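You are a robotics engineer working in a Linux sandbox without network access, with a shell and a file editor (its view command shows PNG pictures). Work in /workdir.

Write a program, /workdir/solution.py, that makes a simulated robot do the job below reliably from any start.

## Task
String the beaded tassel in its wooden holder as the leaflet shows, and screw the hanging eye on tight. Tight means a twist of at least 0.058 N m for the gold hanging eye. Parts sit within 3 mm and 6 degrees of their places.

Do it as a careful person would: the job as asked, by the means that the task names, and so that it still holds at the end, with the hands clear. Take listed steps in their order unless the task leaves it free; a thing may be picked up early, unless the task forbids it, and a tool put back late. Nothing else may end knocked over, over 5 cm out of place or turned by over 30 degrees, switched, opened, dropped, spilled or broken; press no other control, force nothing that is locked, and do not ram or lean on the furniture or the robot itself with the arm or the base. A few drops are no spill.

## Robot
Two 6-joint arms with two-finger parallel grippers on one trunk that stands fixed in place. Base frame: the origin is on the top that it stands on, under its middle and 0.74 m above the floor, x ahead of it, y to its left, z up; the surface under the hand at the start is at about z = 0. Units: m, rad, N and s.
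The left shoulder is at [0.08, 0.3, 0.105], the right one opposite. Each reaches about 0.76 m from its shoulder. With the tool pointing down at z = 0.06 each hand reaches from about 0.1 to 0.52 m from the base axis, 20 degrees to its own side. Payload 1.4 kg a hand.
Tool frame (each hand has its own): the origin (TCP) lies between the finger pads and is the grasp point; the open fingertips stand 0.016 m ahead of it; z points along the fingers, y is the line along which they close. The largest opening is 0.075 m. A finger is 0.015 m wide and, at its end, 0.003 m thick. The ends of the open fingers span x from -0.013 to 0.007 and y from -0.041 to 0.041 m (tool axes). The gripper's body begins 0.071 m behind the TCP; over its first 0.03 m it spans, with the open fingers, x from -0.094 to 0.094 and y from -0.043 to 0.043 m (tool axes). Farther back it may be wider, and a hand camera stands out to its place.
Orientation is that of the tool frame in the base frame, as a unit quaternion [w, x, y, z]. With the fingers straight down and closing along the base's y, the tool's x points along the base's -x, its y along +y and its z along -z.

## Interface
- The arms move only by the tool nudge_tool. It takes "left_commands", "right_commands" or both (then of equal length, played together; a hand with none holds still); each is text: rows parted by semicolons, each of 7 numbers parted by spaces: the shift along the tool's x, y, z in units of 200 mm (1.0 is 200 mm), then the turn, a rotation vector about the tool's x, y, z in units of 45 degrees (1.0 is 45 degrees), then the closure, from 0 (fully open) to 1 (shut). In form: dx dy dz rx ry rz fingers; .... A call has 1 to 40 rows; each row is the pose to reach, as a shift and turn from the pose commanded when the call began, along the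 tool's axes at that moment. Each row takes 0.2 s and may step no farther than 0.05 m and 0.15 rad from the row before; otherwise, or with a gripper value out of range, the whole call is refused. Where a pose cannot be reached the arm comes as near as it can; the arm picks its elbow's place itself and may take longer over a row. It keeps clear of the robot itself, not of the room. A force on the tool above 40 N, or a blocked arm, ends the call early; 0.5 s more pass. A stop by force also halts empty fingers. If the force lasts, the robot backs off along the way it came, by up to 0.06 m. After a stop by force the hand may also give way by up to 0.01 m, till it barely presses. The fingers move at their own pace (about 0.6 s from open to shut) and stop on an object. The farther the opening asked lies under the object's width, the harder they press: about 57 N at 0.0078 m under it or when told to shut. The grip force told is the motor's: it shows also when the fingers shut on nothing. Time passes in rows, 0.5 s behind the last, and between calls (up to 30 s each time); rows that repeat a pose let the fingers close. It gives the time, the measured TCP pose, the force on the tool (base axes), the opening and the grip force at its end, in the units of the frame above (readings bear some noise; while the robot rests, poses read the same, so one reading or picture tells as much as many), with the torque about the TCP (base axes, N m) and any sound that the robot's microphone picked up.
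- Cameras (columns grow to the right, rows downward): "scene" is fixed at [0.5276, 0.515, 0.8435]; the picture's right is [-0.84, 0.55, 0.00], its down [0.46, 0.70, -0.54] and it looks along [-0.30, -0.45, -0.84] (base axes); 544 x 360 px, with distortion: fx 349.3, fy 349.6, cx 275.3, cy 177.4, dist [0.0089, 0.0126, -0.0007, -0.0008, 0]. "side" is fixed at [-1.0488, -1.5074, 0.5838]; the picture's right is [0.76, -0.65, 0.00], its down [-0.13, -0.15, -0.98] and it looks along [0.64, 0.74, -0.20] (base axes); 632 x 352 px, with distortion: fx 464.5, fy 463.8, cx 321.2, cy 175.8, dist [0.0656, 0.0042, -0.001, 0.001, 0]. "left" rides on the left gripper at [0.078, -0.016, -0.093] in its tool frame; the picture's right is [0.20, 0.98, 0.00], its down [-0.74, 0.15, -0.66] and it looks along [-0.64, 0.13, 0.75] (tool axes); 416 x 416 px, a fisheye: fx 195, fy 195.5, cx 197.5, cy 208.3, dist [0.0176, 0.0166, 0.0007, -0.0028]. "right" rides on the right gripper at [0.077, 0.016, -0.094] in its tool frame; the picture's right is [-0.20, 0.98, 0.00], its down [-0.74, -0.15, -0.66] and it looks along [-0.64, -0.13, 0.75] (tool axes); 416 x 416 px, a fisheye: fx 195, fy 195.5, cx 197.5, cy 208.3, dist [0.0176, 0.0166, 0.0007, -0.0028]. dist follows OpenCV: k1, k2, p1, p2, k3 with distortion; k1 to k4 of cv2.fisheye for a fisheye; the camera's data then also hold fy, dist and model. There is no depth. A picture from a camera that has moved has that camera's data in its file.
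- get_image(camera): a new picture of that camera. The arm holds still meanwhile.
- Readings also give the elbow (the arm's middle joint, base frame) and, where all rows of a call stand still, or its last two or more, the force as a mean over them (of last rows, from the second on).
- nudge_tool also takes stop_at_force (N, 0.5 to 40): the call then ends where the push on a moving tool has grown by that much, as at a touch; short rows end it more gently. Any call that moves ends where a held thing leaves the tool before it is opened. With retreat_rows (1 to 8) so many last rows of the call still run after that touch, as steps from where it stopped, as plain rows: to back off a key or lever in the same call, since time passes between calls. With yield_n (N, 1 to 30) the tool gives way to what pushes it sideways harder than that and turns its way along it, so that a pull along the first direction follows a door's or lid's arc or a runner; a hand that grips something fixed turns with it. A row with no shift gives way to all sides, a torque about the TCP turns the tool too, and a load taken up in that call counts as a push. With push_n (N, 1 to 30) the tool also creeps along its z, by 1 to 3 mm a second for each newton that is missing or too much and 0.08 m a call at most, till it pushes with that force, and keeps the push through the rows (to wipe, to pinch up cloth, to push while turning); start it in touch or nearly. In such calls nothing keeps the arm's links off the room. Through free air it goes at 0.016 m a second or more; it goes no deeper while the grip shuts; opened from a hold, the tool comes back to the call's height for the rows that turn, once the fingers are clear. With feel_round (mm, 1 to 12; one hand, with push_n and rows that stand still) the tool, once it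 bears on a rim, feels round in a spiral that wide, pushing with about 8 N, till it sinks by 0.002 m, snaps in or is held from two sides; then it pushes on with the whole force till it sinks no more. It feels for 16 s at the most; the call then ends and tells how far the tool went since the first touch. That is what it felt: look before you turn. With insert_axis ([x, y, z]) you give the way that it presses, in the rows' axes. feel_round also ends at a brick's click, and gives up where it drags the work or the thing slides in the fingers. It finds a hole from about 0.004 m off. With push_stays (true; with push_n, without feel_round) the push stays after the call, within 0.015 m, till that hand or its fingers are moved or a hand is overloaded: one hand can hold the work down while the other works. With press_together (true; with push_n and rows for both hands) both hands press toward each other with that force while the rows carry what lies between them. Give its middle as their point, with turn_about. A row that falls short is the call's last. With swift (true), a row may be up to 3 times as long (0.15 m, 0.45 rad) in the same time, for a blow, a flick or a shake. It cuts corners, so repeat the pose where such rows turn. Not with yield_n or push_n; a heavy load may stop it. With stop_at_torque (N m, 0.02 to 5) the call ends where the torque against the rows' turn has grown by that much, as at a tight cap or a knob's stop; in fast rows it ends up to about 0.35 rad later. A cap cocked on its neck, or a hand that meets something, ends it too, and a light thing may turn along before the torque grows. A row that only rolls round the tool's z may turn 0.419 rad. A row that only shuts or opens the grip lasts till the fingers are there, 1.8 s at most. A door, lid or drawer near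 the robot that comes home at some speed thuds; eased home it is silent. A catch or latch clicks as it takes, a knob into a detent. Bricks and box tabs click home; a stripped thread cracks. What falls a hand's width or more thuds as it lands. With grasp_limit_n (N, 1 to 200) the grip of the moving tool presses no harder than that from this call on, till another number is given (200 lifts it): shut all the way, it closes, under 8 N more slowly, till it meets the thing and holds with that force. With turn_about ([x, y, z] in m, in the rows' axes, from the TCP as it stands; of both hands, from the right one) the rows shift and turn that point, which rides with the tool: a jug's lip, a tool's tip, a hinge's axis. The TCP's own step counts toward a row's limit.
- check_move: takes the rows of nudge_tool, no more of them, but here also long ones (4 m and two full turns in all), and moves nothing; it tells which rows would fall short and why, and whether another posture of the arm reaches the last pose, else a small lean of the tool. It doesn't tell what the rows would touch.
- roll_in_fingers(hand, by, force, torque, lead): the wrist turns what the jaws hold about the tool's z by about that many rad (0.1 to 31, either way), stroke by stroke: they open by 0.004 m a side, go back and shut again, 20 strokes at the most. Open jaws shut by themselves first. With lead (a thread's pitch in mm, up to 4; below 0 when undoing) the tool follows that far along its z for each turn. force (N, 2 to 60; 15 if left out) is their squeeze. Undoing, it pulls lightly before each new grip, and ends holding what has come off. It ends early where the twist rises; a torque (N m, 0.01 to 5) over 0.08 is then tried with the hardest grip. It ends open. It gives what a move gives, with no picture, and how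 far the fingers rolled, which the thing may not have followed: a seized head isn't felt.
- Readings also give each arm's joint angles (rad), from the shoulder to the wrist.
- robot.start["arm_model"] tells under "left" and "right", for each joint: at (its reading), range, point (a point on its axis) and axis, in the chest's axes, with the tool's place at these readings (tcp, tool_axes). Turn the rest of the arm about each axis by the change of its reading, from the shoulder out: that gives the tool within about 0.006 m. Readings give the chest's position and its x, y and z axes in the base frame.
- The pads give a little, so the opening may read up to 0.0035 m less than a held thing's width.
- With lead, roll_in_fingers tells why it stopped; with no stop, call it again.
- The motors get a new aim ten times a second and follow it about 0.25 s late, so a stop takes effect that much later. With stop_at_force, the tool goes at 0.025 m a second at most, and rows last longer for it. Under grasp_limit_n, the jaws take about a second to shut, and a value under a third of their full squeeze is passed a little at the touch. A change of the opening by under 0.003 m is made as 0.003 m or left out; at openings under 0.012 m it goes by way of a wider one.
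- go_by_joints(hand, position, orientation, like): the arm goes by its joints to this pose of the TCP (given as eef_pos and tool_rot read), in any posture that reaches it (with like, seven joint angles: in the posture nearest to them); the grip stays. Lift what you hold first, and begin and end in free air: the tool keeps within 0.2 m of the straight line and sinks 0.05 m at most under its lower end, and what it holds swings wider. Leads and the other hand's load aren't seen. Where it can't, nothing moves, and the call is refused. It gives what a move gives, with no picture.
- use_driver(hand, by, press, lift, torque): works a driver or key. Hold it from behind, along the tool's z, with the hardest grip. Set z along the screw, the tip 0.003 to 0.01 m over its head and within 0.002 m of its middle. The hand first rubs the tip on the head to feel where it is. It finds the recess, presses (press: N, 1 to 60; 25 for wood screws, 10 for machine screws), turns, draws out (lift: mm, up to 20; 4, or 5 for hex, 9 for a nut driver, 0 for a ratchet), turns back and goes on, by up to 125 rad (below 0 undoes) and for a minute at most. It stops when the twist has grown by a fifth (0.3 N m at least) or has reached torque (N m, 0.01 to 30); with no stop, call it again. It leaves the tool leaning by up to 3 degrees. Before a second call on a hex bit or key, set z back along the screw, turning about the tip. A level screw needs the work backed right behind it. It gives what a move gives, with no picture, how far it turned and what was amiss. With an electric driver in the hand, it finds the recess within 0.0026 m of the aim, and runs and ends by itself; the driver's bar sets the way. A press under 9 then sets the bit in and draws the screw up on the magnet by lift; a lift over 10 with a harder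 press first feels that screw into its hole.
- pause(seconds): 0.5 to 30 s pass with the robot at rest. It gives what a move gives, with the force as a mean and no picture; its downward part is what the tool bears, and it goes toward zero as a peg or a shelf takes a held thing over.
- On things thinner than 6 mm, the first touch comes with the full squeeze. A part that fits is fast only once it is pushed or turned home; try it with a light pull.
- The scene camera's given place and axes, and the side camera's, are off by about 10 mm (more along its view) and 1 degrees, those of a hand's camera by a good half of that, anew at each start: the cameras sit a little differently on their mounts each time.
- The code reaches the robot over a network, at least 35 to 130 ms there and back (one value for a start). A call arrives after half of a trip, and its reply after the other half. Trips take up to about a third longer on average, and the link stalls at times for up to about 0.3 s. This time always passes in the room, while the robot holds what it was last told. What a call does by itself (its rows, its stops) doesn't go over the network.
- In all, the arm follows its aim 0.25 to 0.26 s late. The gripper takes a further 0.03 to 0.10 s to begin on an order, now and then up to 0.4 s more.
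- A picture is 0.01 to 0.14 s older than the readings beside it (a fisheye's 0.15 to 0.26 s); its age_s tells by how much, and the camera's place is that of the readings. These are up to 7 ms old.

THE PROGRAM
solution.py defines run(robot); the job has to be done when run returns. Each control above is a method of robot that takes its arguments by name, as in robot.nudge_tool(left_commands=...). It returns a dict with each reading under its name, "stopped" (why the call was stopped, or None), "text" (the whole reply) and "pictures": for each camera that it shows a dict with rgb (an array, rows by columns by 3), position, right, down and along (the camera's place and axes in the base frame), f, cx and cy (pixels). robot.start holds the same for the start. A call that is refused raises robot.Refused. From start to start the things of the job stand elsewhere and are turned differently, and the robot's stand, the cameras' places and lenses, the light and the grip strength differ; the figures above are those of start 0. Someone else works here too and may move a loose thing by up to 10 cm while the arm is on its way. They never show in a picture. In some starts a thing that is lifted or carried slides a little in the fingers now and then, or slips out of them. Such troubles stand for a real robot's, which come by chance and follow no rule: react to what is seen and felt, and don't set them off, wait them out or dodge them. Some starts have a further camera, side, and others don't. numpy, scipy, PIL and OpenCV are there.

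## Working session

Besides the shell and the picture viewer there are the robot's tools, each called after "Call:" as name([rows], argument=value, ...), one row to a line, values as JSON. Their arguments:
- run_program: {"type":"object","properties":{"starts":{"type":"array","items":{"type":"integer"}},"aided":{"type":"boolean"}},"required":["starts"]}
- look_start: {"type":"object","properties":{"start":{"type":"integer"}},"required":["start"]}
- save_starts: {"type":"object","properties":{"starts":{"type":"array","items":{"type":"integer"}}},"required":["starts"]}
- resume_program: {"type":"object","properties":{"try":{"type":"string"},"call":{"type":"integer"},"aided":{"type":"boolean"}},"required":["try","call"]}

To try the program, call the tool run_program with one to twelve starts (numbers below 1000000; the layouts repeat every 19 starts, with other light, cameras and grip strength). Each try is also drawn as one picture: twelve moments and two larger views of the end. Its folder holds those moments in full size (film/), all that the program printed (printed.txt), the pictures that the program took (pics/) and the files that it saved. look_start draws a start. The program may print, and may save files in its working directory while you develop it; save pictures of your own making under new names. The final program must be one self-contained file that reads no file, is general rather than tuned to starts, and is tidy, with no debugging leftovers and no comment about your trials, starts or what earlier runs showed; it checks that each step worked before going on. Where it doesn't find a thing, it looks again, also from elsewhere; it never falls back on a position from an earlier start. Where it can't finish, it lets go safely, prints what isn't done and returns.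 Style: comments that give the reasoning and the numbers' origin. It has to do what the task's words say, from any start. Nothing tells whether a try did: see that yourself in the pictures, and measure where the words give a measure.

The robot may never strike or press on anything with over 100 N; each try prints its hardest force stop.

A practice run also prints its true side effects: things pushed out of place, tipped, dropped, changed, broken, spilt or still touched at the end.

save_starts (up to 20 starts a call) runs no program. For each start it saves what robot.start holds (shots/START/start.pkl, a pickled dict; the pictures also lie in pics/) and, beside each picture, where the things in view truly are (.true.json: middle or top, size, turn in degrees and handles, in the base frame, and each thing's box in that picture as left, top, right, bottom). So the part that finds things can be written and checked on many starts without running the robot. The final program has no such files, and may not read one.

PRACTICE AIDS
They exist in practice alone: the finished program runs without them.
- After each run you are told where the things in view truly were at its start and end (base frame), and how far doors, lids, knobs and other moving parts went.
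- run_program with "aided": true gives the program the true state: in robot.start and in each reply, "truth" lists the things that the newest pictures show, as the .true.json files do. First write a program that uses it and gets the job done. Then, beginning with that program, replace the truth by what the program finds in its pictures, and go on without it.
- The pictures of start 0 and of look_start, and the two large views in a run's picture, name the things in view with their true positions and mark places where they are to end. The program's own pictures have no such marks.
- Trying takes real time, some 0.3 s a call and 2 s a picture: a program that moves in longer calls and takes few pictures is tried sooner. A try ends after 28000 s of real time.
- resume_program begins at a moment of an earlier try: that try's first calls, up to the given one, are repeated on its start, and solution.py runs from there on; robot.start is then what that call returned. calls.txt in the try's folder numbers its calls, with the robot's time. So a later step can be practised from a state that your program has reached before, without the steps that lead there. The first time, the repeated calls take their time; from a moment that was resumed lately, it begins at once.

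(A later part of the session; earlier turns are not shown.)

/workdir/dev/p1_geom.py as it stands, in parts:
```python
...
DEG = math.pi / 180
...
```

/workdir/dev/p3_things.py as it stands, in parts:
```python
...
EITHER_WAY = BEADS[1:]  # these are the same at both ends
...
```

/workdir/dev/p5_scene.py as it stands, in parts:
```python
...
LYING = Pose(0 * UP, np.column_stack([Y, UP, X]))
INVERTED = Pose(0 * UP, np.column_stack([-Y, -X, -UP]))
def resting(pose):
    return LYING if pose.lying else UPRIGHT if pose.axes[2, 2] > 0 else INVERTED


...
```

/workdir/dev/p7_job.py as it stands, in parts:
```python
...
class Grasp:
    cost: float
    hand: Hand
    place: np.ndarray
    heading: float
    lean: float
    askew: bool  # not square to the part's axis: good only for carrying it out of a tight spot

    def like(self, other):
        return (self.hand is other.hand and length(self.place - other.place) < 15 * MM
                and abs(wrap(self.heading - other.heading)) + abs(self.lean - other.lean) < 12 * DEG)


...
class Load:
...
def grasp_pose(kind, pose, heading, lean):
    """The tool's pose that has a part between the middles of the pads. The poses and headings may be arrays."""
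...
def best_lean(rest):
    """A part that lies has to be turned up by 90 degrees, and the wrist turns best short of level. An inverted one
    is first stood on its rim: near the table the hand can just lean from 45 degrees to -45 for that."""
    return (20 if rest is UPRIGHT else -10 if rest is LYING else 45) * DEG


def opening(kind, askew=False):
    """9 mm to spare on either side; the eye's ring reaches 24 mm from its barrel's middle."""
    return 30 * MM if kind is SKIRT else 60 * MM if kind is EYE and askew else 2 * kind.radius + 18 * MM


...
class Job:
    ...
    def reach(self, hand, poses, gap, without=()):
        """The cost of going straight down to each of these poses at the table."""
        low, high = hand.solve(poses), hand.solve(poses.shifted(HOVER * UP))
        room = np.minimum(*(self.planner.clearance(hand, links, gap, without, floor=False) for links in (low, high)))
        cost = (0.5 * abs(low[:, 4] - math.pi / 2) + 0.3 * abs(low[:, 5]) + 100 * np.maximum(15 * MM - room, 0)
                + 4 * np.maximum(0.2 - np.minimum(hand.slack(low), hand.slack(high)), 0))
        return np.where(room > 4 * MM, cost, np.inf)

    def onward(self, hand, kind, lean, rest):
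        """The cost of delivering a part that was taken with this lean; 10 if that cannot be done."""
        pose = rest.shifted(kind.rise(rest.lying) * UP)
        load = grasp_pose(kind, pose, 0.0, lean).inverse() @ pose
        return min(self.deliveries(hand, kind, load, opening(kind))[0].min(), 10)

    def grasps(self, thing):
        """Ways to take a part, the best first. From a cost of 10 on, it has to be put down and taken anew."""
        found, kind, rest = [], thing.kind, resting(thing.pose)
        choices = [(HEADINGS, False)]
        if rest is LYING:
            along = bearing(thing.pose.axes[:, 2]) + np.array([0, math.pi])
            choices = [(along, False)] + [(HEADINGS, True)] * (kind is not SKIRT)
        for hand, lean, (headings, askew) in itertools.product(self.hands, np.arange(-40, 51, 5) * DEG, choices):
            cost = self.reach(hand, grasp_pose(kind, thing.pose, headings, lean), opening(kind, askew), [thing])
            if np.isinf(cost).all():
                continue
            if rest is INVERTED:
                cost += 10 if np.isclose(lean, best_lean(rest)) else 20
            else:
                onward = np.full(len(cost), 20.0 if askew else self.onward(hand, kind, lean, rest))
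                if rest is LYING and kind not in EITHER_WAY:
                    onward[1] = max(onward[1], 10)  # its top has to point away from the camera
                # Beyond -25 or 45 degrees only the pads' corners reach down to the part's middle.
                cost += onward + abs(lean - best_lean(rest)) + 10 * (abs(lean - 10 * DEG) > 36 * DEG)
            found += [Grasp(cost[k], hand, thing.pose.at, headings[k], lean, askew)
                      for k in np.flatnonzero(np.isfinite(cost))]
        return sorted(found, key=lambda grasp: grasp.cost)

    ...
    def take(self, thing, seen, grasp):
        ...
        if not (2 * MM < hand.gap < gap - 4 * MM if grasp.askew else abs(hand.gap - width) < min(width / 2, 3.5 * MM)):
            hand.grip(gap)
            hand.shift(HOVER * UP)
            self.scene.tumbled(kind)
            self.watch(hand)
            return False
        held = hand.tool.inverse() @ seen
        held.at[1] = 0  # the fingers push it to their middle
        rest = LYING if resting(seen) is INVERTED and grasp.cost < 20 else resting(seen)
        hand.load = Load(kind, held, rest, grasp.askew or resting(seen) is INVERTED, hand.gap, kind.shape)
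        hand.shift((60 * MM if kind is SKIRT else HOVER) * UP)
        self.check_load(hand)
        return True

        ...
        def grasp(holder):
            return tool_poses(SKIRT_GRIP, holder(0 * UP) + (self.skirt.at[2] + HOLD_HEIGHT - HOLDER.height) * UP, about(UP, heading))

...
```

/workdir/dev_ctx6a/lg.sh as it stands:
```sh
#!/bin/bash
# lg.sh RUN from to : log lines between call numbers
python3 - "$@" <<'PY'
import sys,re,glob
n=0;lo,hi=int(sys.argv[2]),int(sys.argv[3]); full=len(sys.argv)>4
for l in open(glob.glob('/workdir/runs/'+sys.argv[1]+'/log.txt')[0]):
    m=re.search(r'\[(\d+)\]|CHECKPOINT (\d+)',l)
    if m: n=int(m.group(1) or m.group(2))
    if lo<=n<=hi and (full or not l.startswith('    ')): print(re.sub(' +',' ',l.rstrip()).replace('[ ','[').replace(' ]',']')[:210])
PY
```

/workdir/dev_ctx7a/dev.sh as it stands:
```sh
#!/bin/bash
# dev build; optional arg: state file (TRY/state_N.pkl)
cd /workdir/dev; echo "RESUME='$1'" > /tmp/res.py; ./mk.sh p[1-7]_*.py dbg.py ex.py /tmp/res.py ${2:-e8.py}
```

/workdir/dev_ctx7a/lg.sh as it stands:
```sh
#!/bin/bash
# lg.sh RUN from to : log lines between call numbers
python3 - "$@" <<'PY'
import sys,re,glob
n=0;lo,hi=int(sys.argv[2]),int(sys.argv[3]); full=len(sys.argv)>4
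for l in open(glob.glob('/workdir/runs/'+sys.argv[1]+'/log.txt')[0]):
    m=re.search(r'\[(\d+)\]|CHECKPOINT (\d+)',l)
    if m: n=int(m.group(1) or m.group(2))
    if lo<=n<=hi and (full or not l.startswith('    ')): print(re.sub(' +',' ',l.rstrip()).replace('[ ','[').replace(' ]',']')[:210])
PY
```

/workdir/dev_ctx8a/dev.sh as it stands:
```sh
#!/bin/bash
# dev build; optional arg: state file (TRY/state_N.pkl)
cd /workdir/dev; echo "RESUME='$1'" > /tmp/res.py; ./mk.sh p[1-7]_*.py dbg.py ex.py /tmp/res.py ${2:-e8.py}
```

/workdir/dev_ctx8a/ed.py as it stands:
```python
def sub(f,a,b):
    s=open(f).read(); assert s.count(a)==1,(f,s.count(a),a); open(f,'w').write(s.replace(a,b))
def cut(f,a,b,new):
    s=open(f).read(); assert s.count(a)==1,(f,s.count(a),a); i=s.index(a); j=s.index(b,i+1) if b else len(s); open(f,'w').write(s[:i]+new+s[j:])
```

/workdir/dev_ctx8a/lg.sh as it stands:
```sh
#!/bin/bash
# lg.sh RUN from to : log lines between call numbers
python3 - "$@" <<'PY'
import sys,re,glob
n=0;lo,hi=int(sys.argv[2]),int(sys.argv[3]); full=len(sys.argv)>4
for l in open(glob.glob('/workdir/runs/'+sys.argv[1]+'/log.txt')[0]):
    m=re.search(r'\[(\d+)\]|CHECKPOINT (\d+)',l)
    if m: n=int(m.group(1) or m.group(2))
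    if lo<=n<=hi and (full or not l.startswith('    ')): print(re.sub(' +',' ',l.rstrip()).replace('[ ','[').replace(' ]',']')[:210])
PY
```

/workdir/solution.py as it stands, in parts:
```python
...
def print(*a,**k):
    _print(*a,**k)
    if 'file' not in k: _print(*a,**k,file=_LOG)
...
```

```bash
cd /workdir; sed 's/  */ /g' runs/049_start6/log.txt | cut -c1-160 | head -50
```

```text
gold bell cap right cost 10.38 heading 80 lean 45 [146.24 74.59 8. ] INVERTED 
 seen-map [0.08 1.36 0. ] miss [-0.09 -1.07 -1.51] [-0.6 -0.9 4.1] gap 36.5
 load [44] 0.90/0.70 [-0.28 -2.78 1.22] gap 0.0 TRUE [0.141, 0.072, 0.049] tilt 180 yaw -123.0 expected [145.35 75.71 50.33]
 relay [0.2 0.02 0.02] -20.0 1.888545447566288
 down TRUE [0.194, 0.021, 0.022] tilt 90 yaw -110.0 [190.24 23.98 30. ] [0.1 1.4 6.3] 36.5 20.4
 left TRUE [0.194, 0.021, 0.019] tilt 90 yaw -111.0 [192.24 26.95 67.24] [ 0. 0.1 -2.6] 57.599999999999994 0.1
gold bell cap left cost 0.26 heading -20 lean -10 [200. 20. 19.65] lying 
 seen-map [-0.43 -0.1 0. ] miss [-0.21 0.55 0.89] [ 1.7 -3.5 0.7] gap 36.5
 load [72] 0.96/0.69 [ 1.64 -0.16 -0.23] gap 0.0 TRUE [0.194, 0.022, 0.061] tilt 90 yaw -110.0 expected [198.83 25.16 62.84]
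 load [76] 1.00/0.67 [-0.45 0.52 1.18] gap 0.0 TRUE [0.311, 0.152, 0.229] tilt 1 yaw 172.0 expected [316.88 156.44 229.29]
 watcher 70 45 0.09 across 1.00
 [81] l load 1.00/0.67 [-2.52 0.24 6.97] fixed 1.00/0.97 [324.37 154.71 207.39] d [ 7.77 -3.16 -14.41]
 fingers 0.80/1.00 [ 0.12 -0.68 -2.45] [82] r load 1.00/0.33 [-1.51 0.38 5.74] fixed 0.96/1.00 [319.64 152.52 202.52] d [ 3.84 -5.42 -16.03]
 way [ 5.24 -2.2 -15.5 ] slid [-0.2 0. -2.17] TRUE [0.311, 0.152, 0.228] tilt 1 yaw 172.0
 [87] l load 0.96/0.67 [-2.38 0.21 6.78] fixed 0.99/1.00 [324.18 153.5 207.17] d [ 2.69 -2.32 -7.2 ]
 fingers 0.79/1.00 [-0.82 -0.2 -2.86] [88] r load 0.93/0.36 [-1.8 0.57 5.82] fixed 0.92/1.00 [319.59 153.43 205.99] d [-0.48 -2.88 -5.1 ]
 way [ 0.25 -1.33 -8.1 ] slid [-0.3 0.05 -1.95] TRUE [0.316, 0.152, 0.22] tilt 1 yaw 172.0
 [91] l load 0.96/0.67 [-2.6 0.31 7.04] fixed 0.94/1.00 [323.12 154.31 212.08] d [ 0.73 -0.15 -1.3 ]
 fingers 0.84/1.00 [-0.74 -0.13 -2.83] [92] r load 0.93/0.35 [-1.6 0.24 5.63] fixed 0.91/0.98 [319.58 153.45 205.99] d [-0.9 -1.58 -3.82]
 way [-0.03 0.16 -1.63] slid [-0.14 0.06 -2.21] TRUE [0.317, 0.15, 0.219] tilt 0 yaw 172.0
 [94] l load 0.98/0.67 [-2.7 0.27 7.19] fixed 0.94/0.91 [325.08 153.76 205.93] d [ 2.87 -0.84 8.91]
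 fingers 0.86/1.00 [-0.52 -0.47 -2.88] [95] r load 1.00/0.35 [-2.04 0.55 4.99] fixed 0.96/0.83 [319.68 153.31 205.98] d [-0.42 -2.08 12.07]
 way [ 0.48 0.06 10.37] slid [-0.17 0.01 -2.29] TRUE [0.316, 0.15, 0.203] tilt 0 yaw 172.0
 inserted [ 0.9 -0.5 1.2] [ 0.48 0.06 10.37]
 inspect [99] l gold_bell_cap 0.91/1.00 last 0.83/1.00 bare 0.00 [ 3.71 -0.58 -3.1 ] [-0.26 0.17] TRUE [0.317, 0.15, 0.094] tilt 0 yaw 168.0
 inspect [100] r gold_bell_cap 0.94/1.00 last 0.77/1.00 bare 0.11 [ 2.2 0.1 -3.44] [ 0.4 -0.78] TRUE [0.317, 0.15, 0.094] tilt 0 yaw 168.0
Not done: stringing the red cord mould; stringing the gold spacer ring; stringing the green bead; stringing the gold spacer ring; stringing the white bead; stri
```

```bash
cd /workdir; cd dev; cat > /tmp/e.py <<'E'
from ed import *
f='p7_job.py'
cut(f,'''            cost = self.reach(hand, grasp_pose(kind, thing.pose, headings''','''            found += [Grasp(''','''            askew |= rest is INVERTED and not math.isclose(lean, best_lean(rest))
            cost = self.reach(hand, grasp_pose(kind, thing.pose, headings, lean), opening(kind, askew), [thing])
            if np.isinf(cost).all():
                continue
            cost += 20 if askew else 10 if rest is INVERTED else self.onward(hand, kind, lean, rest)
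            if rest is LYING and kind not in EITHER_WAY and not askew:
                cost[1] += 10 * (cost[1] < 10)  # its top has to point away from the camera
            # Beyond -25 or 45 degrees only the pads' corners reach down to the part's middle.
            cost += abs(lean - best_lean(rest)) + 10 * (abs(lean - 10 * DEG) > 36 * DEG)
''')
sub(f,'''        rest = LYING if resting(seen) is INVERTED and grasp.cost < 20 else resting(seen)
        hand.load = Load(kind, held, rest, grasp.askew or resting(seen) is INVERTED, hand.gap, kind.shape)
''','''        inverted = resting(seen) is INVERTED
        rest = LYING if inverted and not grasp.askew else resting(seen)
        hand.load = Load(kind, held, rest, grasp.askew or inverted, hand.gap, kind.shape)
''')
sub(f,"    askew: bool  # not square to the part's axis: good only for carrying it out of a tight spot\n","    askew: bool  # good only for carrying the part out of a tight spot\n")
E
PYTHONPATH=.:$PYTHONPATH python3 /tmp/e.py; ./dev.sh ""
```

```text
(no output)
```

Call:
run_program(starts=[25,24,30,31,32,33,34,35,36,37,38,39], aided=true)

```text
start 25: the program ran to its end; ended at 1016 s after 845 calls; force stops 0; side effects: none; picture: runs/050_start25/film.png
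truly, at the start (base frame, m): red tassel skirt middle [0.368, -0.008, 0.099], turned 8.0 degrees; gold bell cap middle [0.088, 0.069, 0.008], turned -179.0 degrees; red cord mould middle [0.326, -0.122, 0.012], turned 7.0 degrees; gold spacer ring middle [0.247, 0.178, 0.005], turned -180.0 degrees; green bead middle [0.401, 0.125, 0.011], turned 27.0 degrees; gold spacer ring middle [0.432, 0.438, 0.005], turned 158.0 degrees; white bead middle [0.484, -0.02, 0.009], turned 43.0 degrees; black bead middle [0.263, 0.073, 0.008], turned -79.0 degrees; gold hanging eye middle [0.178, -0.162, 0.009], turned 66.0 degrees; beaded tassel leaflet middle [0.582, 0.284, 0.133], turned -88.0 degrees
truly, at the end (base frame, m): red tassel skirt middle [0.317, 0.15, 0.107], turned 52.0 degrees; gold bell cap middle [0.317, 0.149, 0.094], turned -96.0 degrees; red cord mould middle [0.317, 0.149, 0.114], turned 50.0 degrees; gold spacer ring middle [0.317, 0.149, 0.13], turned -168.0 degrees; green bead middle [0.317, 0.15, 0.145], turned -1.0 degrees; gold spacer ring middle [0.317, 0.149, 0.16], turned 121.0 degrees; white bead middle [0.317, 0.149, 0.174], turned -8.0 degrees; black bead middle [0.317, 0.149, 0.19], turned -44.0 degrees; gold hanging eye middle [0.317, 0.15, 0.214], turned 147.0 degrees; beaded tassel leaflet middle [0.582, 0.284, 0.133], turned -88.0 degrees
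Setback: the green bead does not come to rest over its place
   [435] STOP stopped in row 8 (right hand): the held thing left the tool; the commanded pose is now the measured one
Setback: the gold hanging eye slipped out of the right hand
   [460] STOP stopped in row 11 (right hand): the held thing left the tool; the commanded pose is now the measured one
Setback: the gold hanging eye slipped out of the right hand
The tassel is strung and its eye is tight.

start 24: the program ran to its end; ended at 902 s after 645 calls; force stops 0; side effects: none; picture: runs/050_start24/film.png
truly, at the start (base frame, m): red tassel skirt middle [0.399, 0.217, 0.099], turned 129.0 degrees; gold bell cap middle [0.371, -0.137, 0.008], turned -166.0 degrees; red cord mould middle [0.093, -0.154, 0.012], turned -34.0 degrees; gold spacer ring middle [0.238, -0.272, 0.005], turned -168.0 degrees; green bead middle [0.249, -0.06, 0.011], turned 8.0 degrees; gold spacer ring middle [0.232, 0.112, 0.005], turned -47.0 degrees; white bead middle [0.24, -0.134, 0.009], turned -167.0 degrees; black bead middle [0.503, 0.339, 0.008], turned 63.0 degrees; gold hanging eye middle [0.414, 0.003, 0.009], turned 170.0 degrees; beaded tassel leaflet middle [0.603, 0.041, 0.133], turned -102.0 degrees
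truly, at the end (base frame, m): red tassel skirt middle [0.317, 0.051, 0.107], turned 92.0 degrees; gold bell cap middle [0.317, 0.05, 0.094], turned -167.0 degrees; red cord mould middle [0.316, 0.05, 0.114], turned 9.0 degrees; gold spacer ring middle [0.316, 0.05, 0.13], turned -117.0 degrees; green bead middle [0.317, 0.05, 0.145], turned 18.0 degrees; gold spacer ring middle [0.316, 0.05, 0.16], turned -48.0 degrees; white bead middle [0.317, 0.05, 0.174], turned -146.0 degrees; black bead middle [0.317, 0.05, 0.19], turned 17.0 degrees; gold hanging eye middle [0.317, 0.051, 0.214], turned 65.0 degrees
The tassel is strung and its eye is tight.

start 30: the program ran to its end; ended at 928 s after 722 calls; force stops 0; side effects: none; picture: runs/050_start30/film.png
truly, at the start (base frame, m): red tassel skirt middle [0.207, -0.054, 0.099], turned -50.0 degrees; gold bell cap middle [0.372, 0.111, 0.008], turned 14.0 degrees; red cord mould middle [0.296, 0.12, 0.012], turned 41.0 degrees; gold spacer ring middle [0.424, -0.234, 0.005], turned -116.0 degrees; green bead middle [0.22, 0.002, 0.011], turned 174.0 degrees; gold spacer ring middle [0.1, 0.01, 0.005], turned 142.0 degrees; white bead middle [0.421, 0.013, 0.009], turned -50.0 degrees; black bead middle [0.312, 0.303, 0.008], turned 95.0 degrees; gold hanging eye middle [0.453, -0.164, 0.009], turned -7.0 degrees; beaded tassel leaflet middle [0.641, -0.05, 0.133], turned -90.0 degrees
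truly, at the end (base frame, m): red tassel skirt middle [0.318, -0.05, 0.107], turned -70.0 degrees; gold bell cap middle [0.317, -0.049, 0.094], turned -5.0 degrees; red cord mould middle [0.317, -0.05, 0.114], turned 4.0 degrees; gold spacer ring middle [0.317, -0.049, 0.16], turned -100.0 degrees; green bead middle [0.317, -0.049, 0.145], turned 79.0 degrees; gold spacer ring middle [0.317, -0.049, 0.13], turned -123.0 degrees; white bead middle [0.317, -0.049, 0.174], turned -80.0 degrees; black bead middle [0.318, -0.049, 0.19], turned 3.0 degrees; gold hanging eye middle [0.318, -0.049, 0.214], turned 66.0 degrees
   [210] STOP stopped in row 9 (right hand): the held thing left the tool; the commanded pose is now the measured one
   [210] heard: thud
Setback: the green bead slipped out of the right hand
The tassel is strung and its eye is tight.

start 31: the program ran to its end; ended at 955 s after 717 calls; force stops 0; side effects: none; picture: runs/050_start31/film.png
truly, at the start (base frame, m): red tassel skirt middle [0.368, 0.339, 0.099], turned -4.0 degrees; gold bell cap middle [0.329, 0.186, 0.008], turned -153.0 degrees; red cord mould middle [0.259, -0.297, 0.012], turned 35.0 degrees; gold spacer ring middle [0.133, 0.136, 0.005], turned -42.0 degrees; green bead middle [0.355, -0.097, 0.011], turned 61.0 degrees; gold spacer ring middle [0.239, 0.155, 0.005], turned 128.0 degrees; white bead middle [0.382, -0.007, 0.009], turned 63.0 degrees; black bead middle [0.172, 0.273, 0.008], turned 156.0 degrees; gold hanging eye middle [0.289, -0.17, 0.009], turned -99.0 degrees; beaded tassel leaflet middle [0.581, -0.011, 0.133], turned -71.0 degrees
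truly, at the end (base frame, m): red tassel skirt middle [0.318, 0.05, 0.107], turned -54.0 degrees; gold bell cap middle [0.317, 0.05, 0.094], turned -176.0 degrees; red cord mould middle [0.317, 0.05, 0.114], turned 109.0 degrees; gold spacer ring middle [0.317, 0.05, 0.16], turned -60.0 degrees; green bead middle [0.318, 0.05, 0.145], turned 74.0 degrees; gold spacer ring middle [0.318, 0.05, 0.13], turned 130.0 degrees; white bead middle [0.318, 0.05, 0.174], turned 81.0 degrees; black bead middle [0.317, 0.05, 0.19], turned 85.0 degrees; gold hanging eye middle [0.318, 0.05, 0.214], turned -16.0 degrees
The tassel is strung and its eye is tight.

start 32: the program ran to its end; ended at 1026 s after 818 calls; force stops 0; side effects: none; picture: runs/050_start32/film.png
truly, at the start (base frame, m): red tassel skirt middle [0.313, 0.385, 0.099], turned 164.0 degrees; gold bell cap middle [0.227, 0.246, 0.008], turned 11.0 degrees; red cord mould middle [0.387, -0.032, 0.012], turned -158.0 degrees; gold spacer ring middle [0.083, -0.096, 0.005], turned 37.0 degrees; green bead middle [0.201, 0.173, 0.011], turned -91.0 degrees; gold spacer ring middle [0.358, 0.303, 0.005], turned -137.0 degrees; white bead middle [0.231, 0.055, 0.009], turned -47.0 degrees; black bead middle [0.317, 0.164, 0.008], turned 76.0 degrees; gold hanging eye middle [0.338, -0.126, 0.009], turned -158.0 degrees; beaded tassel leaflet middle [0.561, 0.161, 0.133], turned -91.0 degrees
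truly, at the end (base frame, m): red tassel skirt middle [0.317, 0.05, 0.107], turned 96.0 degrees; gold bell cap middle [0.317, 0.049, 0.094], turned -46.0 degrees; red cord mould middle [0.317, 0.05, 0.114], turned -162.0 degrees; gold spacer ring middle [0.317, 0.05, 0.16], turned 88.0 degrees; green bead middle [0.317, 0.05, 0.145], turned -117.0 degrees; gold spacer ring middle [0.317, 0.05, 0.13], turned 173.0 degrees; white bead middle [0.317, 0.05, 0.174], turned -68.0 degrees; black bead middle [0.317, 0.05, 0.19], turned 94.0 degrees; gold hanging eye middle [0.317, 0.05, 0.214], turned 60.0 degrees; beaded tassel leaflet middle [0.561, 0.161, 0.133], turned -91.0 degrees
The tassel is strung and its eye is tight.

start 33: the program ran to its end; ended at 970 s after 723 calls; force stops 0; side effects: none; picture: runs/050_start33/film.png
truly, at the start (base frame, m): red tassel skirt middle [0.407, -0.216, 0.099], turned -144.0 degrees; gold bell cap middle [0.284, -0.205, 0.008], turned -17.0 degrees; red cord mould middle [0.403, 0.108, 0.012], turned -16.0 degrees; gold spacer ring middle [0.149, -0.231, 0.005], turned -36.0 degrees; green bead middle [0.184, 0.134, 0.011], turned -12.0 degrees; gold spacer ring middle [0.26, 0.25, 0.005], turned 50.0 degrees; white bead middle [0.271, 0.152, 0.009], turned 103.0 degrees; black bead middle [0.402, 0.175, 0.008], turned -35.0 degrees; gold hanging eye middle [0.311, -0.084, 0.009], turned -95.0 degrees; beaded tassel leaflet middle [0.591, 0.14, 0.133], turned -83.0 degrees
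truly, at the end (base frame, m): red tassel skirt middle [0.317, 0.05, 0.107], turned -100.0 degrees; gold bell cap middle [0.317, 0.049, 0.094], turned 25.0 degrees; red cord mould middle [0.317, 0.049, 0.114], turned -14.0 degrees; gold spacer ring middle [0.317, 0.05, 0.13], turned 58.0 degrees; green bead middle [0.317, 0.05, 0.145], turned -8.0 degrees; gold spacer ring middle [0.317, 0.05, 0.16], turned 17.0 degrees; white bead middle [0.317, 0.05, 0.174], turned 111.0 degrees; black bead middle [0.317, 0.05, 0.19], turned 3.0 degrees; gold hanging eye middle [0.317, 0.05, 0.214], turned -21.0 degrees; beaded tassel leaflet middle [0.591, 0.14, 0.133], turned -83.0 degrees
The tassel is strung and its eye is tight.

start 34: the program ran to its end; ended at 904 s after 724 calls; force stops 0; side effects: none; picture: runs/050_start34/film.png
truly, at the start (base frame, m): red tassel skirt middle [0.321, 0.201, 0.099], turned -10.0 degrees; gold bell cap middle [0.246, 0.15, 0.008], turned 111.0 degrees; red cord mould middle [0.357, 0.026, 0.012], turned 160.0 degrees; gold spacer ring middle [0.258, -0.216, 0.005], turned -61.0 degrees; green bead middle [0.175, 0.19, 0.011], turned 65.0 degrees; gold spacer ring middle [0.235, 0.33, 0.005], turned 40.0 degrees; white bead middle [0.22, -0.045, 0.009], turned 37.0 degrees; black bead middle [0.412, 0.015, 0.008], turned -99.0 degrees; gold hanging eye middle [0.298, -0.09, 0.009], turned 85.0 degrees; beaded tassel leaflet middle [0.583, -0.035, 0.133], turned -87.0 degrees
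truly, at the end (base frame, m): red tassel skirt middle [0.267, 0.051, 0.107], turned -28.0 degrees; gold bell cap middle [0.268, 0.051, 0.094], turned 116.0 degrees; red cord mould middle [0.267, 0.051, 0.114], turned 172.0 degrees; gold spacer ring middle [0.268, 0.051, 0.13], turned -31.0 degrees; green bead middle [0.267, 0.05, 0.145], turned 56.0 degrees; gold spacer ring middle [0.267, 0.05, 0.16], turned -30.0 degrees; white bead middle [0.267, 0.05, 0.174], turned 57.0 degrees; black bead middle [0.267, 0.05, 0.19], turned -92.0 degrees; gold hanging eye middle [0.267, 0.051, 0.214], turned 99.0 degrees
The tassel is strung and its eye is tight.

start 35: the program ran to its end; ended at 997 s after 719 calls; force stops 0; side effects: none; picture: runs/050_start35/film.png
truly, at the start (base frame, m): red tassel skirt middle [0.203, -0.117, 0.099], turned -79.0 degrees; gold bell cap middle [0.42, -0.228, 0.008], turned 75.0 degrees; red cord mould middle [0.118, 0.022, 0.012], turned 76.0 degrees; gold spacer ring middle [0.476, -0.302, 0.005], turned 22.0 degrees; green bead middle [0.196, 0.098, 0.011], turned 18.0 degrees; gold spacer ring middle [0.347, -0.009, 0.005], turned 158.0 degrees; white bead middle [0.337, -0.071, 0.009], turned 124.0 degrees; black bead middle [0.266, 0.185, 0.008], turned -40.0 degrees; gold hanging eye middle [0.18, -0.043, 0.009], turned -52.0 degrees; beaded tassel leaflet middle [0.587, 0.032, 0.133], turned -91.0 degrees
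truly, at the end (base frame, m): red tassel skirt middle [0.268, 0.0, 0.107], turned -88.0 degrees; gold bell cap middle [0.268, -0.001, 0.094], turned 108.0 degrees; red cord mould middle [0.268, -0.001, 0.114], turned 36.0 degrees; gold spacer ring middle [0.268, 0.0, 0.16], turned 64.0 degrees; green bead middle [0.268, -0.001, 0.145], turned 18.0 degrees; gold spacer ring middle [0.268, -0.001, 0.13], turned 129.0 degrees; white bead middle [0.268, 0.0, 0.174], turned 113.0 degrees; black bead middle [0.268, 0.0, 0.19], turned 160.0 degrees; gold hanging eye middle [0.268, 0.0, 0.214], turned -45.0 degrees
The tassel is strung and its eye is tight.

start 36: the program ran to its end; ended at 991 s after 769 calls; force stops 0; side effects: none; picture: runs/050_start36/film.png
truly, at the start (base frame, m): red tassel skirt middle [0.247, 0.072, 0.099], turned 12.0 degrees; gold bell cap middle [0.294, -0.35, 0.008], turned 93.0 degrees; red cord mould middle [0.431, -0.044, 0.012], turned -147.0 degrees; gold spacer ring middle [0.403, -0.103, 0.005], turned 135.0 degrees; green bead middle [0.232, -0.065, 0.011], turned -161.0 degrees; gold spacer ring middle [0.292, 0.229, 0.005], turned 9.0 degrees; white bead middle [0.239, -0.237, 0.009], turned 126.0 degrees; black bead middle [0.327, 0.076, 0.008], turned 101.0 degrees; gold hanging eye middle [0.141, -0.175, 0.009], turned -162.0 degrees; beaded tassel leaflet middle [0.595, 0.024, 0.133], turned -83.0 degrees
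truly, at the end (base frame, m): red tassel skirt middle [0.317, -0.05, 0.107], turned 0.0 degrees; gold bell cap middle [0.318, -0.05, 0.094], turned 152.0 degrees; red cord mould middle [0.318, -0.05, 0.114], turned -132.0 degrees; gold spacer ring middle [0.318, -0.05, 0.13], turned 165.0 degrees; green bead middle [0.317, -0.049, 0.145], turned -140.0 degrees; gold spacer ring middle [0.317, -0.049, 0.16], turned -14.0 degrees; white bead middle [0.317, -0.049, 0.174], turned 164.0 degrees; black bead middle [0.317, -0.049, 0.19], turned 105.0 degrees; gold hanging eye middle [0.317, -0.05, 0.214], turned 78.0 degrees
The tassel is strung and its eye is tight.

start 37: the program ran to its end; ended at 955 s after 765 calls; force stops 0; side effects: none; picture: runs/050_start37/film.png
truly, at the start (base frame, m): red tassel skirt middle [0.196, 0.058, 0.099], turned 40.0 degrees; gold bell cap middle [0.403, 0.172, 0.008], turned -121.0 degrees; red cord mould middle [0.204, 0.126, 0.012], turned -99.0 degrees; gold spacer ring middle [0.341, -0.108, 0.005], turned -110.0 degrees; green bead middle [0.146, 0.227, 0.011], turned -124.0 degrees; gold spacer ring middle [0.376, 0.275, 0.005], turned -113.0 degrees; white bead middle [0.367, -0.236, 0.009], turned -154.0 degrees; black bead middle [0.422, 0.042, 0.008], turned -1.0 degrees; gold hanging eye middle [0.194, -0.078, 0.009], turned 67.0 degrees; beaded tassel leaflet middle [0.574, -0.065, 0.133], turned -84.0 degrees
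truly, at the end (base frame, m): red tassel skirt middle [0.318, 0.05, 0.107], turned 49.0 degrees; gold bell cap middle [0.318, 0.05, 0.094], turned -147.0 degrees; red cord mould middle [0.318, 0.05, 0.114], turned -99.0 degrees; gold spacer ring middle [0.318, 0.05, 0.16], turned -98.0 degrees; green bead middle [0.318, 0.05, 0.145], turned -175.0 degrees; gold spacer ring middle [0.318, 0.049, 0.13], turned -164.0 degrees; white bead middle [0.318, 0.049, 0.174], turned -122.0 degrees; black bead middle [0.318, 0.049, 0.19], turned 18.0 degrees; gold hanging eye middle [0.318, 0.05, 0.214], turned -44.0 degrees; beaded tassel leaflet middle [0.574, -0.065, 0.133], turned -84.0 degrees
The tassel is strung and its eye is tight.

start 38: the program ran to its end; ended at 936 s after 698 calls; force stops 0; side effects: none; picture: runs/050_start38/film.png
truly, at the start (base frame, m): red tassel skirt middle [0.459, 0.392, 0.099], turned 91.0 degrees; gold bell cap middle [0.211, -0.203, 0.008], turned -31.0 degrees; red cord mould middle [0.362, -0.237, 0.012], turned 18.0 degrees; gold spacer ring middle [0.289, -0.17, 0.005], turned 154.0 degrees; green bead middle [0.315, -0.117, 0.011], turned 65.0 degrees; gold spacer ring middle [0.381, 0.145, 0.005], turned -40.0 degrees; white bead middle [0.269, 0.218, 0.009], turned -179.0 degrees; black bead middle [0.388, 0.2, 0.008], turned 169.0 degrees; gold hanging eye middle [0.21, 0.034, 0.009], turned 117.0 degrees; beaded tassel leaflet middle [0.624, 0.159, 0.133], turned -92.0 degrees
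truly, at the end (base frame, m): red tassel skirt middle [0.317, 0.05, 0.107], turned 48.0 degrees; gold bell cap middle [0.317, 0.051, 0.094], turned 9.0 degrees; red cord mould middle [0.317, 0.051, 0.114], turned 65.0 degrees; gold spacer ring middle [0.317, 0.051, 0.13], turned 180.0 degrees; green bead middle [0.317, 0.05, 0.145], turned 90.0 degrees; gold spacer ring middle [0.317, 0.05, 0.16], turned -56.0 degrees; white bead middle [0.317, 0.05, 0.174], turned 169.0 degrees; black bead middle [0.317, 0.05, 0.19], turned 108.0 degrees; gold hanging eye middle [0.317, 0.05, 0.214], turned 105.0 degrees; beaded tassel leaflet middle [0.624, 0.159, 0.133], turned -92.0 degrees
The tassel is strung and its eye is tight.

start 39: the program ran to its end; ended at 917 s after 733 calls; force stops 0; side effects: none; picture: runs/050_start39/film.png
truly, at the start (base frame, m): red tassel skirt middle [0.204, 0.149, 0.099], turned 77.0 degrees; gold bell cap middle [0.464, 0.253, 0.008], turned -82.0 degrees; red cord mould middle [0.218, -0.098, 0.012], turned 6.0 degrees; gold spacer ring middle [0.31, 0.288, 0.005], turned 31.0 degrees; green bead middle [0.396, 0.053, 0.011], turned -106.0 degrees; gold spacer ring middle [0.351, 0.47, 0.005], turned -4.0 degrees; white bead middle [0.305, -0.039, 0.009], turned -142.0 degrees; black bead middle [0.361, 0.337, 0.008], turned 24.0 degrees; gold hanging eye middle [0.369, -0.096, 0.009], turned 115.0 degrees; beaded tassel leaflet middle [0.621, 0.148, 0.133], turned -85.0 degrees
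truly, at the end (base frame, m): red tassel skirt middle [0.318, 0.15, 0.107], turned 91.0 degrees; gold bell cap middle [0.319, 0.15, 0.094], turned -105.0 degrees; red cord mould middle [0.318, 0.15, 0.114], turned 34.0 degrees; gold spacer ring middle [0.318, 0.15, 0.13], turned -11.0 degrees; green bead middle [0.317, 0.15, 0.145], turned -114.0 degrees; gold spacer ring middle [0.317, 0.15, 0.16], turned -74.0 degrees; white bead middle [0.318, 0.15, 0.174], turned -21.0 degrees; black bead middle [0.317, 0.15, 0.19], turned 107.0 degrees; gold hanging eye middle [0.318, 0.15, 0.214], turned 71.0 degrees; beaded tassel leaflet middle [0.621, 0.148, 0.133], turned -85.0 degrees
The tassel is strung and its eye is tight.
```

```bash
cd /workdir; cp -r dev dev_ctx8b; ls runs | tail -13; for s in 25 24 30 31 32 33 34 35 36 37 38 39; do echo "== $s: $(grep -c '^stroke' runs/050_start$s/log.txt) strokes; $(grep '^stroke' runs/050_start$s/log.txt | tail -1 | sed 's/  */ /g' | cut -c1-130)"; done; cat dev/t_keys.py | head -20
```

```text
049_start6
050_start24
050_start25
050_start30
050_start31
050_start32
050_start33
050_start34
050_start35
050_start36
050_start37
050_start38
050_start39
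== 25: 21 strokes; stroke 20 eye [0.309, 0.143, 0.214] 3 sk 0.108 53.0 rel 95 (array([0.15, 0.25]), 'open 0.01', 0.0177, array([306. , 143.9, 205.6])
== 24: 22 strokes; stroke 21 eye [0.309, 0.045, 0.214] 3 sk 0.108 91.0 rel -26 (array([0.26]), 'open 0.03', 0.0175, array([304.9, 46.9, 205.2]))
== 30: 22 strokes; stroke 21 eye [0.319, -0.043, 0.214] 2 sk 0.108 -70.0 rel 136 (array([0.05, 0.09, 0.07, 0.12, 0.18, 0.25]), 'open 0.03', 0.0177, a
== 31: 21 strokes; stroke 20 eye [0.308, 0.045, 0.214] 3 sk 0.108 -54.0 rel 38 (array([0.16, 0.2 , 0.25]), 'open 0.03', 0.018, array([311.8, 50.1, 20
== 32: 23 strokes; stroke 22 eye [0.32, 0.06, 0.214] 3 sk 0.108 95.0 rel -36 (array([0.07, 0.11, 0.2 , 0.21, 0.26]), 'open 0.04', 0.0176, array([311.
== 33: 22 strokes; stroke 21 eye [0.308, 0.061, 0.214] 4 sk 0.108 -99.0 rel 79 (array([0.22, 0.27]), 'open 0.04', 0.0177, array([306.1, 61. , 205.3])
== 34: 21 strokes; stroke 20 eye [0.26, 0.04, 0.214] 4 sk 0.108 -28.0 rel 127 (array([0.18, 0.2 , 0.25]), 'open 0.02', 0.0176, array([263.9, 40.9, 20
== 35: 22 strokes; stroke 21 eye [0.262, -0.007, 0.214] 2 sk 0.108 -88.0 rel 43 (array([0.21, 0.28]), 'open 0.02', 0.0175, array([266.6, -1.7, 207.1]
== 36: 22 strokes; stroke 21 eye [0.314, -0.039, 0.215] 3 sk 0.108 -1.0 rel 77 (array([0.26]), 'open 0.01', 0.0179, array([311.3, -34.5, 208.2]))
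== 37: 21 strokes; stroke 20 eye [0.32, 0.05, 0.216] 1 sk 0.11 50.0 rel -94 (array([0.1 , 0.11, 0.15, 0.22, 0.28]), 'open 0.03', 0.0175, array([312.1
== 38: 21 strokes; stroke 20 eye [0.306, 0.043, 0.214] 4 sk 0.108 47.0 rel 57 (array([0.1 , 0.13, 0.24]), 'open 0.04', 0.0176, array([306.1, 51.8, 20
== 39: 21 strokes; stroke 20 eye [0.313, 0.151, 0.216] 1 sk 0.109 91.0 rel -20 (array([0.15, 0.22, 0.24, 0.31]), 'open 0.01', 0.0177, array([306.8, 1
import pickle,glob,sys,re,collections
for f in sorted(glob.glob('/workdir/runs/%s*/log.pkl'%sys.argv[1])):
    d=pickle.load(open(f,'rb')); out=[]
    for m in d['moves']:
        for k in m:
            if not re.match(r'(left|right)_|n$|name|stopped|time|chest|(left|right) joints allow',k): out.append((m['n'],k,str(m[k])[:60]))
    if out: print(f.split('/')[-2],out[:6],len(out))
```

```bash
cd /workdir/dev; PYTHONPATH=.:$PYTHONPATH python3 t_keys.py 050 2>&1 | cut -c1-200 | tail -20; grep -n "does not come to rest" -B22 ../runs/050_start25/log.txt | grep "way\|watcher" | sed 's/  */ /g' | cut -c1-150
```

```text
050_start30 [(210, 'heard', 'thud')] 1
050_start33 [(182, 'left hand out of reach, approached as far as the arm can', "row 4 (row 4: the arm would meet the robot's body; short by "), (185, 'left hand out of reach, approached as far as the 
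87- way [ 1.39 -0.08 -12.05] slid [-0.59 -0.14 0.82] TRUE [0.315, 0.15, 0.228] tilt 0 yaw -13.0
90- way [-1.33 0.19 -7.73] slid [-0.47 -0.09 1.01] TRUE [0.318, 0.15, 0.223] tilt 0 yaw -13.0
93- way [ 2.76 -1.67 -2.94] slid [-0.23 -0.21 -0.03] TRUE [0.316, 0.15, 0.223] tilt 1 yaw -13.0
96- way [-2.33 1.07 -7.01] slid [-0.84 -0. 1.55] TRUE [0.319, 0.148, 0.222] tilt 0 yaw -13.0
99- way [ 2.97 -0.7 -4.29] slid [-0.1 -0.26 -0.01] TRUE [0.316, 0.15, 0.224] tilt 0 yaw -12.0
102- way [-3.25 -0.48 -7.3 ] slid [-0.7 -0.12 0.97] TRUE [0.32, 0.15, 0.223] tilt 0 yaw -13.0
105- way [ 3.27 -0.78 -2.57] slid [-0.11 -0.22 -0.19] TRUE [0.316, 0.149, 0.223] tilt 0 yaw -13.0
108- way [-2.5 1.22 -6.6 ] slid [-0.43 -0.1 0.79] TRUE [0.319, 0.148, 0.222] tilt 0 yaw -13.0
```

```bash
cd /workdir; sed -n 80,110p runs/050_start25/log.txt | sed 's/  */ /g' | cut -c1-190; cd dev; PYTHONPATH=.:$PYTHONPATH python3 t_keys.py 050_start33 | cut -c1-900;  ./lg.sh 050_start33 165 215
```

```text
green bead left cost 0.62 heading 10 lean 20 [401.78 129.57 10.5 ] 
 seen-map [-1. 0. -0.] miss [-0.86 0.52 0.5 ] [ 3.4 -1.2 -0.2] gap 26.4
 load [212] 0.84/0.61 [ 2.53 0.63 -1.92] gap 0.0 TRUE [0.399, 0.127, 0.052] tilt 1 yaw 27.0 expected [398.55 129.35 52.39]
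 load [216] 0.59/0.61 [ 2.67 -1.46 -2.28] gap 0.0 TRUE [0.316, 0.149, 0.228] tilt 0 yaw -13.0 expected [316.62 155.61 228.05]
 watcher 60 55 0.09 across 0.99
 [221] l load 0.59/0.61 [-3.36 0.15 12.96] fixed 0.82/1.00 [317.4 155.12 205.15] d [ -0.98 0.93 -10.06]
 fingers 0.68/1.00 [ 1.84 -0.71 -7.85] [222] r load 1.00/0.43 [-6.28 -1.39 4.57] fixed 0.91/1.00 [320.6 151.81 204.29] d [ 1.07 -0.45 -11.94]
 way [ 1.39 -0.08 -12.05] slid [-0.59 -0.14 0.82] TRUE [0.315, 0.15, 0.228] tilt 0 yaw -13.0
 [227] l load 0.59/0.61 [-3.27 0.14 12.87] fixed 0.80/0.99 [315.47 155.51 204.43] d [-4.45 1.61 -6.1 ]
 fingers 0.62/1.00 [ 1.62 -1.4 -7.26] [228] r load 1.00/0.45 [-6.11 -1.28 5.04] fixed 0.88/1.00 [320.23 151.96 204.47] d [-0.72 0.63 -7.09]
 way [-1.33 0.19 -7.73] slid [-0.47 -0.09 1.01] TRUE [0.318, 0.15, 0.223] tilt 0 yaw -13.0
 [233] l load 0.61/0.60 [-3.69 0.27 13.53] fixed 0.77/0.91 [318.3 153.74 210.69] d [-0.88 -0.13 0.27]
 fingers 0.71/1.00 [ 1.36 -1.03 -7.95] [234] r load 1.00/0.43 [-6.36 -0.39 4.96] fixed 0.83/1.00 [320.02 151.28 204.6 ] d [ 0.04 -1.24 -6.79]
 way [ 2.76 -1.67 -2.94] slid [-0.23 -0.21 -0.03] TRUE [0.316, 0.15, 0.223] tilt 1 yaw -13.0
 [239] l load 0.61/0.60 [-3.75 0.32 13.67] fixed 0.81/1.00 [317.19 154.61 204.13] d [-4.98 2.21 -5.26]
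 fingers 0.59/1.00 [ 0.91 -2.2 -6.11] [240] r load 1.00/0.55 [-5.37 -0.09 6.65] fixed 0.89/1.00 [320.42 152.08 203.84] d [-1.78 1.51 -6.55]
 way [-2.33 1.07 -7.01] slid [-0.84 -0. 1.55] TRUE [0.319, 0.148, 0.222] tilt 0 yaw -13.0
 [245] l load 0.64/0.60 [-3.65 0.25 13.67] fixed 0.78/0.91 [317.79 154.7 210.69] d [-1.51 1.11 -0.2 ]
 fingers 0.62/1.00 [ 1.83 -0.29 -7.88] [246] r load 1.00/0.45 [-6.06 -2.15 4.6 ] fixed 0.88/1.00 [320.12 151.8 204.42] d [ 0.75 0.04 -7.93]
 way [ 2.97 -0.7 -4.29] slid [-0.1 -0.26 -0.01] TRUE [0.316, 0.15, 0.224] tilt 0 yaw -12.0
 [249] l load 0.57/0.61 [-3.18 0.11 12.62] fixed 0.79/1.00 [315.58 153.94 205.6 ] d [-6.09 0.76 -5.09]
 fingers 0.59/1.00 [ 0.43 -2.89 -5.23] [250] r load 1.00/0.57 [-5.19 0.54 7.35] fixed 0.90/1.00 [321.02 152.64 204.08] d [-1.46 1.61 -6.96]
 way [-3.25 -0.48 -7.3 ] slid [-0.7 -0.12 0.97] TRUE [0.32, 0.15, 0.223] tilt 0 yaw -13.0
 [254] l load 0.59/0.61 [-3.35 0.19 12.99] fixed 0.76/0.90 [317.18 153.96 210.52] d [-1.28 1.17 1.08]
 fingers 0.71/1.00 [ 1.56 -0.86 -7.37] [255] r load 1.00/0.43 [-6.27 -0.57 4.65] fixed 0.93/1.00 [321.27 152.63 203.69] d [ 1.69 1.2 -7.18]
 way [ 3.27 -0.78 -2.57] slid [-0.11 -0.22 -0.19] TRUE [0.316, 0.149, 0.223] tilt 0 yaw -13.0
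 [257] l load 0.57/0.61 [-3.27 0.14 12.81] fixed 0.82/1.00 [316.67 154.48 204.77] d [-5.02 2.35 -4.86]
 fingers 0.67/1.00 [ 2.06 -0.56 -7.97] [258] r load 0.95/0.45 [-5.94 -1.76 4.84] fixed 0.89/1.00 [320.76 151.93 203.92] d [-1.8 1.81 -6.12]
 way [-2.5 1.22 -6.6 ] slid [-0.43 -0.1 0.79] TRUE [0.319, 0.148, 0.222] tilt 0 yaw -13.0
Setback: the green bead does not come to rest over its place
 at [259]
050_start33 [(182, 'left hand out of reach, approached as far as the arm can', "row 4 (row 4: the arm would meet the robot's body; short by "), (185, 'left hand out of reach, approached as far as the arm can', 'row 1 (row 1: the arm would meet the other arm; short by 0.0'), (188, 'left hand out of reach, approached as far as the arm can', 'row 1 (row 1: the arm would meet the other arm; short by 0.0'), (191, 'left hand out of reach, approached as far as the arm can', 'row 1 (row 1: the arm would meet the other arm; short by 0.0'), (194, 'left hand out of reach, approached as far as the arm can', 'row 1 (row 1: the arm would meet the other arm; short by 0.0'), (197, 'left hand out of reach, approached as far as the arm can', 'row 1 (row 1: the arm would meet the other arm; short by 0.0')] 6
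gold spacer ring left cost 0.99 heading -130 lean 35 [138.76 -231.63 4.5]
 seen-map [-2.33 1.33 0.] miss [0.8 -4.07 -1.48] [0. -1.1 0.5] gap 23.0
 load [202] 1.00/0.67 [0.49 1.09 0.78] gap 0.0 TRUE [0.147, -0.232, 0.05] tilt 1 yaw -36.0 expected [135.78 -230.98 50.61]
 load [206] 1.00/0.69 [-0.75 0.36 0.53] gap 0.0 TRUE [0.316, 0.048, 0.224] tilt 1 yaw 54.0 expected [308.24 48.48 223.82]
 watcher 60 55 0.09 across 1.00
 way [1.02 1.45 -14.35] slid [1.16 -0.19 -2.53] TRUE [0.316, 0.049, 0.224] tilt 1 yaw 54.0
```

```bash
cd /workdir/dev; cat mk.sh; cat > mkfinal.sh <<'E'
#!/bin/bash
# final build: the parts without their debugging lines
cd /workdir/dev; python3 - <<'PY'
import glob,re,ast,collections
parts=[''.join(l for l in open(f) if '#D' not in l).strip('\n') for f in sorted(glob.glob('p[1-7]_*.py'))]
text='\n\n\n'.join(parts)+'\n'
open('/workdir/solution.py','w').write(text); tree=ast.parse(text)
print(len(text.splitlines()),'lines',len(text),'chars')
for k,l in enumerate(text.splitlines(),1):
    if len(l)>120 or l!=l.rstrip(): print('LONG',k,l.strip()[:90])
words=collections.Counter(re.findall(r'\w+',text))
for n in ast.walk(tree):
    if isinstance(n,(ast.FunctionDef,ast.ClassDef)) and words[n.name]<2 and n.name[0]!='_' and n.name!='run': print('UNUSED',n.name)
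    if isinstance(n,ast.Name) and isinstance(n.ctx,ast.Store) and words[n.id]<2: print('UNUSED',n.id)
    if isinstance(n,ast.FunctionDef):
        loads={m.id for m in ast.walk(n) if isinstance(m,ast.Name) and isinstance(m.ctx,ast.Load)}
        for m in ast.walk(n):
            name=m.id if isinstance(m,ast.Name) and isinstance(m.ctx,ast.Store) else m.arg if isinstance(m,ast.arg) else None
            if name and name not in loads and name not in('_','self'): print('UNUSED LOCAL',n.name,name)
import builtins
defined={n.name for n in ast.walk(tree) if isinstance(n,(ast.FunctionDef,ast.ClassDef))}|{n.id for n in ast.walk(tree) if isinstance(n,ast.Name) and isinstance(n.ctx,ast.Store)}|{n.arg for n in ast.walk(tree) if isinstance(n,ast.arg)}|{(a.asname or a.name) for n in ast.walk(tree) if isinstance(n,(ast.Import,ast.ImportFrom)) for a in n.names}|{n.name for n in ast.walk(tree) if isinstance(n,ast.ExceptHandler)}|set(dir(builtins))
print('UNDEFINED',{n.id for n in ast.walk(tree) if isinstance(n,ast.Name)}-defined)
PY
E
chmod +x mkfinal.sh; ./mkfinal.sh; grep -n "closure" p*.py | cut -c1-140
```

```text
#!/bin/bash
cd /workdir/dev; cat "$@" > ../solution.py; python3 -m py_compile ../solution.py
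1855 lines 96552 chars
LONG 969 rates[..., own] = np.stack([miss(hand.flaws + 1e-3 * step, 0) - base for step in np.diag(F
LONG 971 rates[np.arange(len(pairs)), :, count - 2 * (len(things) - which) + axis] = (miss(hand.fla
LONG 1063 """Corners of a short free way in joint space. Random postures serve as waypoints; only wa
LONG 1459 poses = [pads @ Pose(np.zeros(3), about(tool.axes[:, 1], swing)) @ pads.inverse() @ was.sh
LONG 1710 return tool_poses(SKIRT_GRIP, holder(0 * UP) + (self.skirt.at[2] + HOLD_HEIGHT - HOLDER.he
UNUSED LOCAL observe k
UNUSED LOCAL hold_skirt attempt
UNUSED LOCAL tighten_eye cost
UNUSED LOCAL screw count
UNUSED LOCAL assemble kind
UNDEFINED set()
p4_hand.py:61:        self.aim, self.closure = self.reading, 0.0
p4_hand.py:136:        numbers = [(*step.at / 0.2, *turn_vector(step.axes) / (45 * DEG), self.closure) for step in steps]
p4_hand.py:139:    def send(self, poses, closure=None, **options):
p4_hand.py:141:        self.closure = self.closure if closure is None else closure
p4_hand.py:177:    def drive(self, path, closure=None, free=True):
p4_hand.py:189:        self.send(poses + poses[-1:], closure)
p4_hand.py:194:    def sweep(self, corners, closure=None):
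p4_hand.py:201:        self.drive(path, closure)
```

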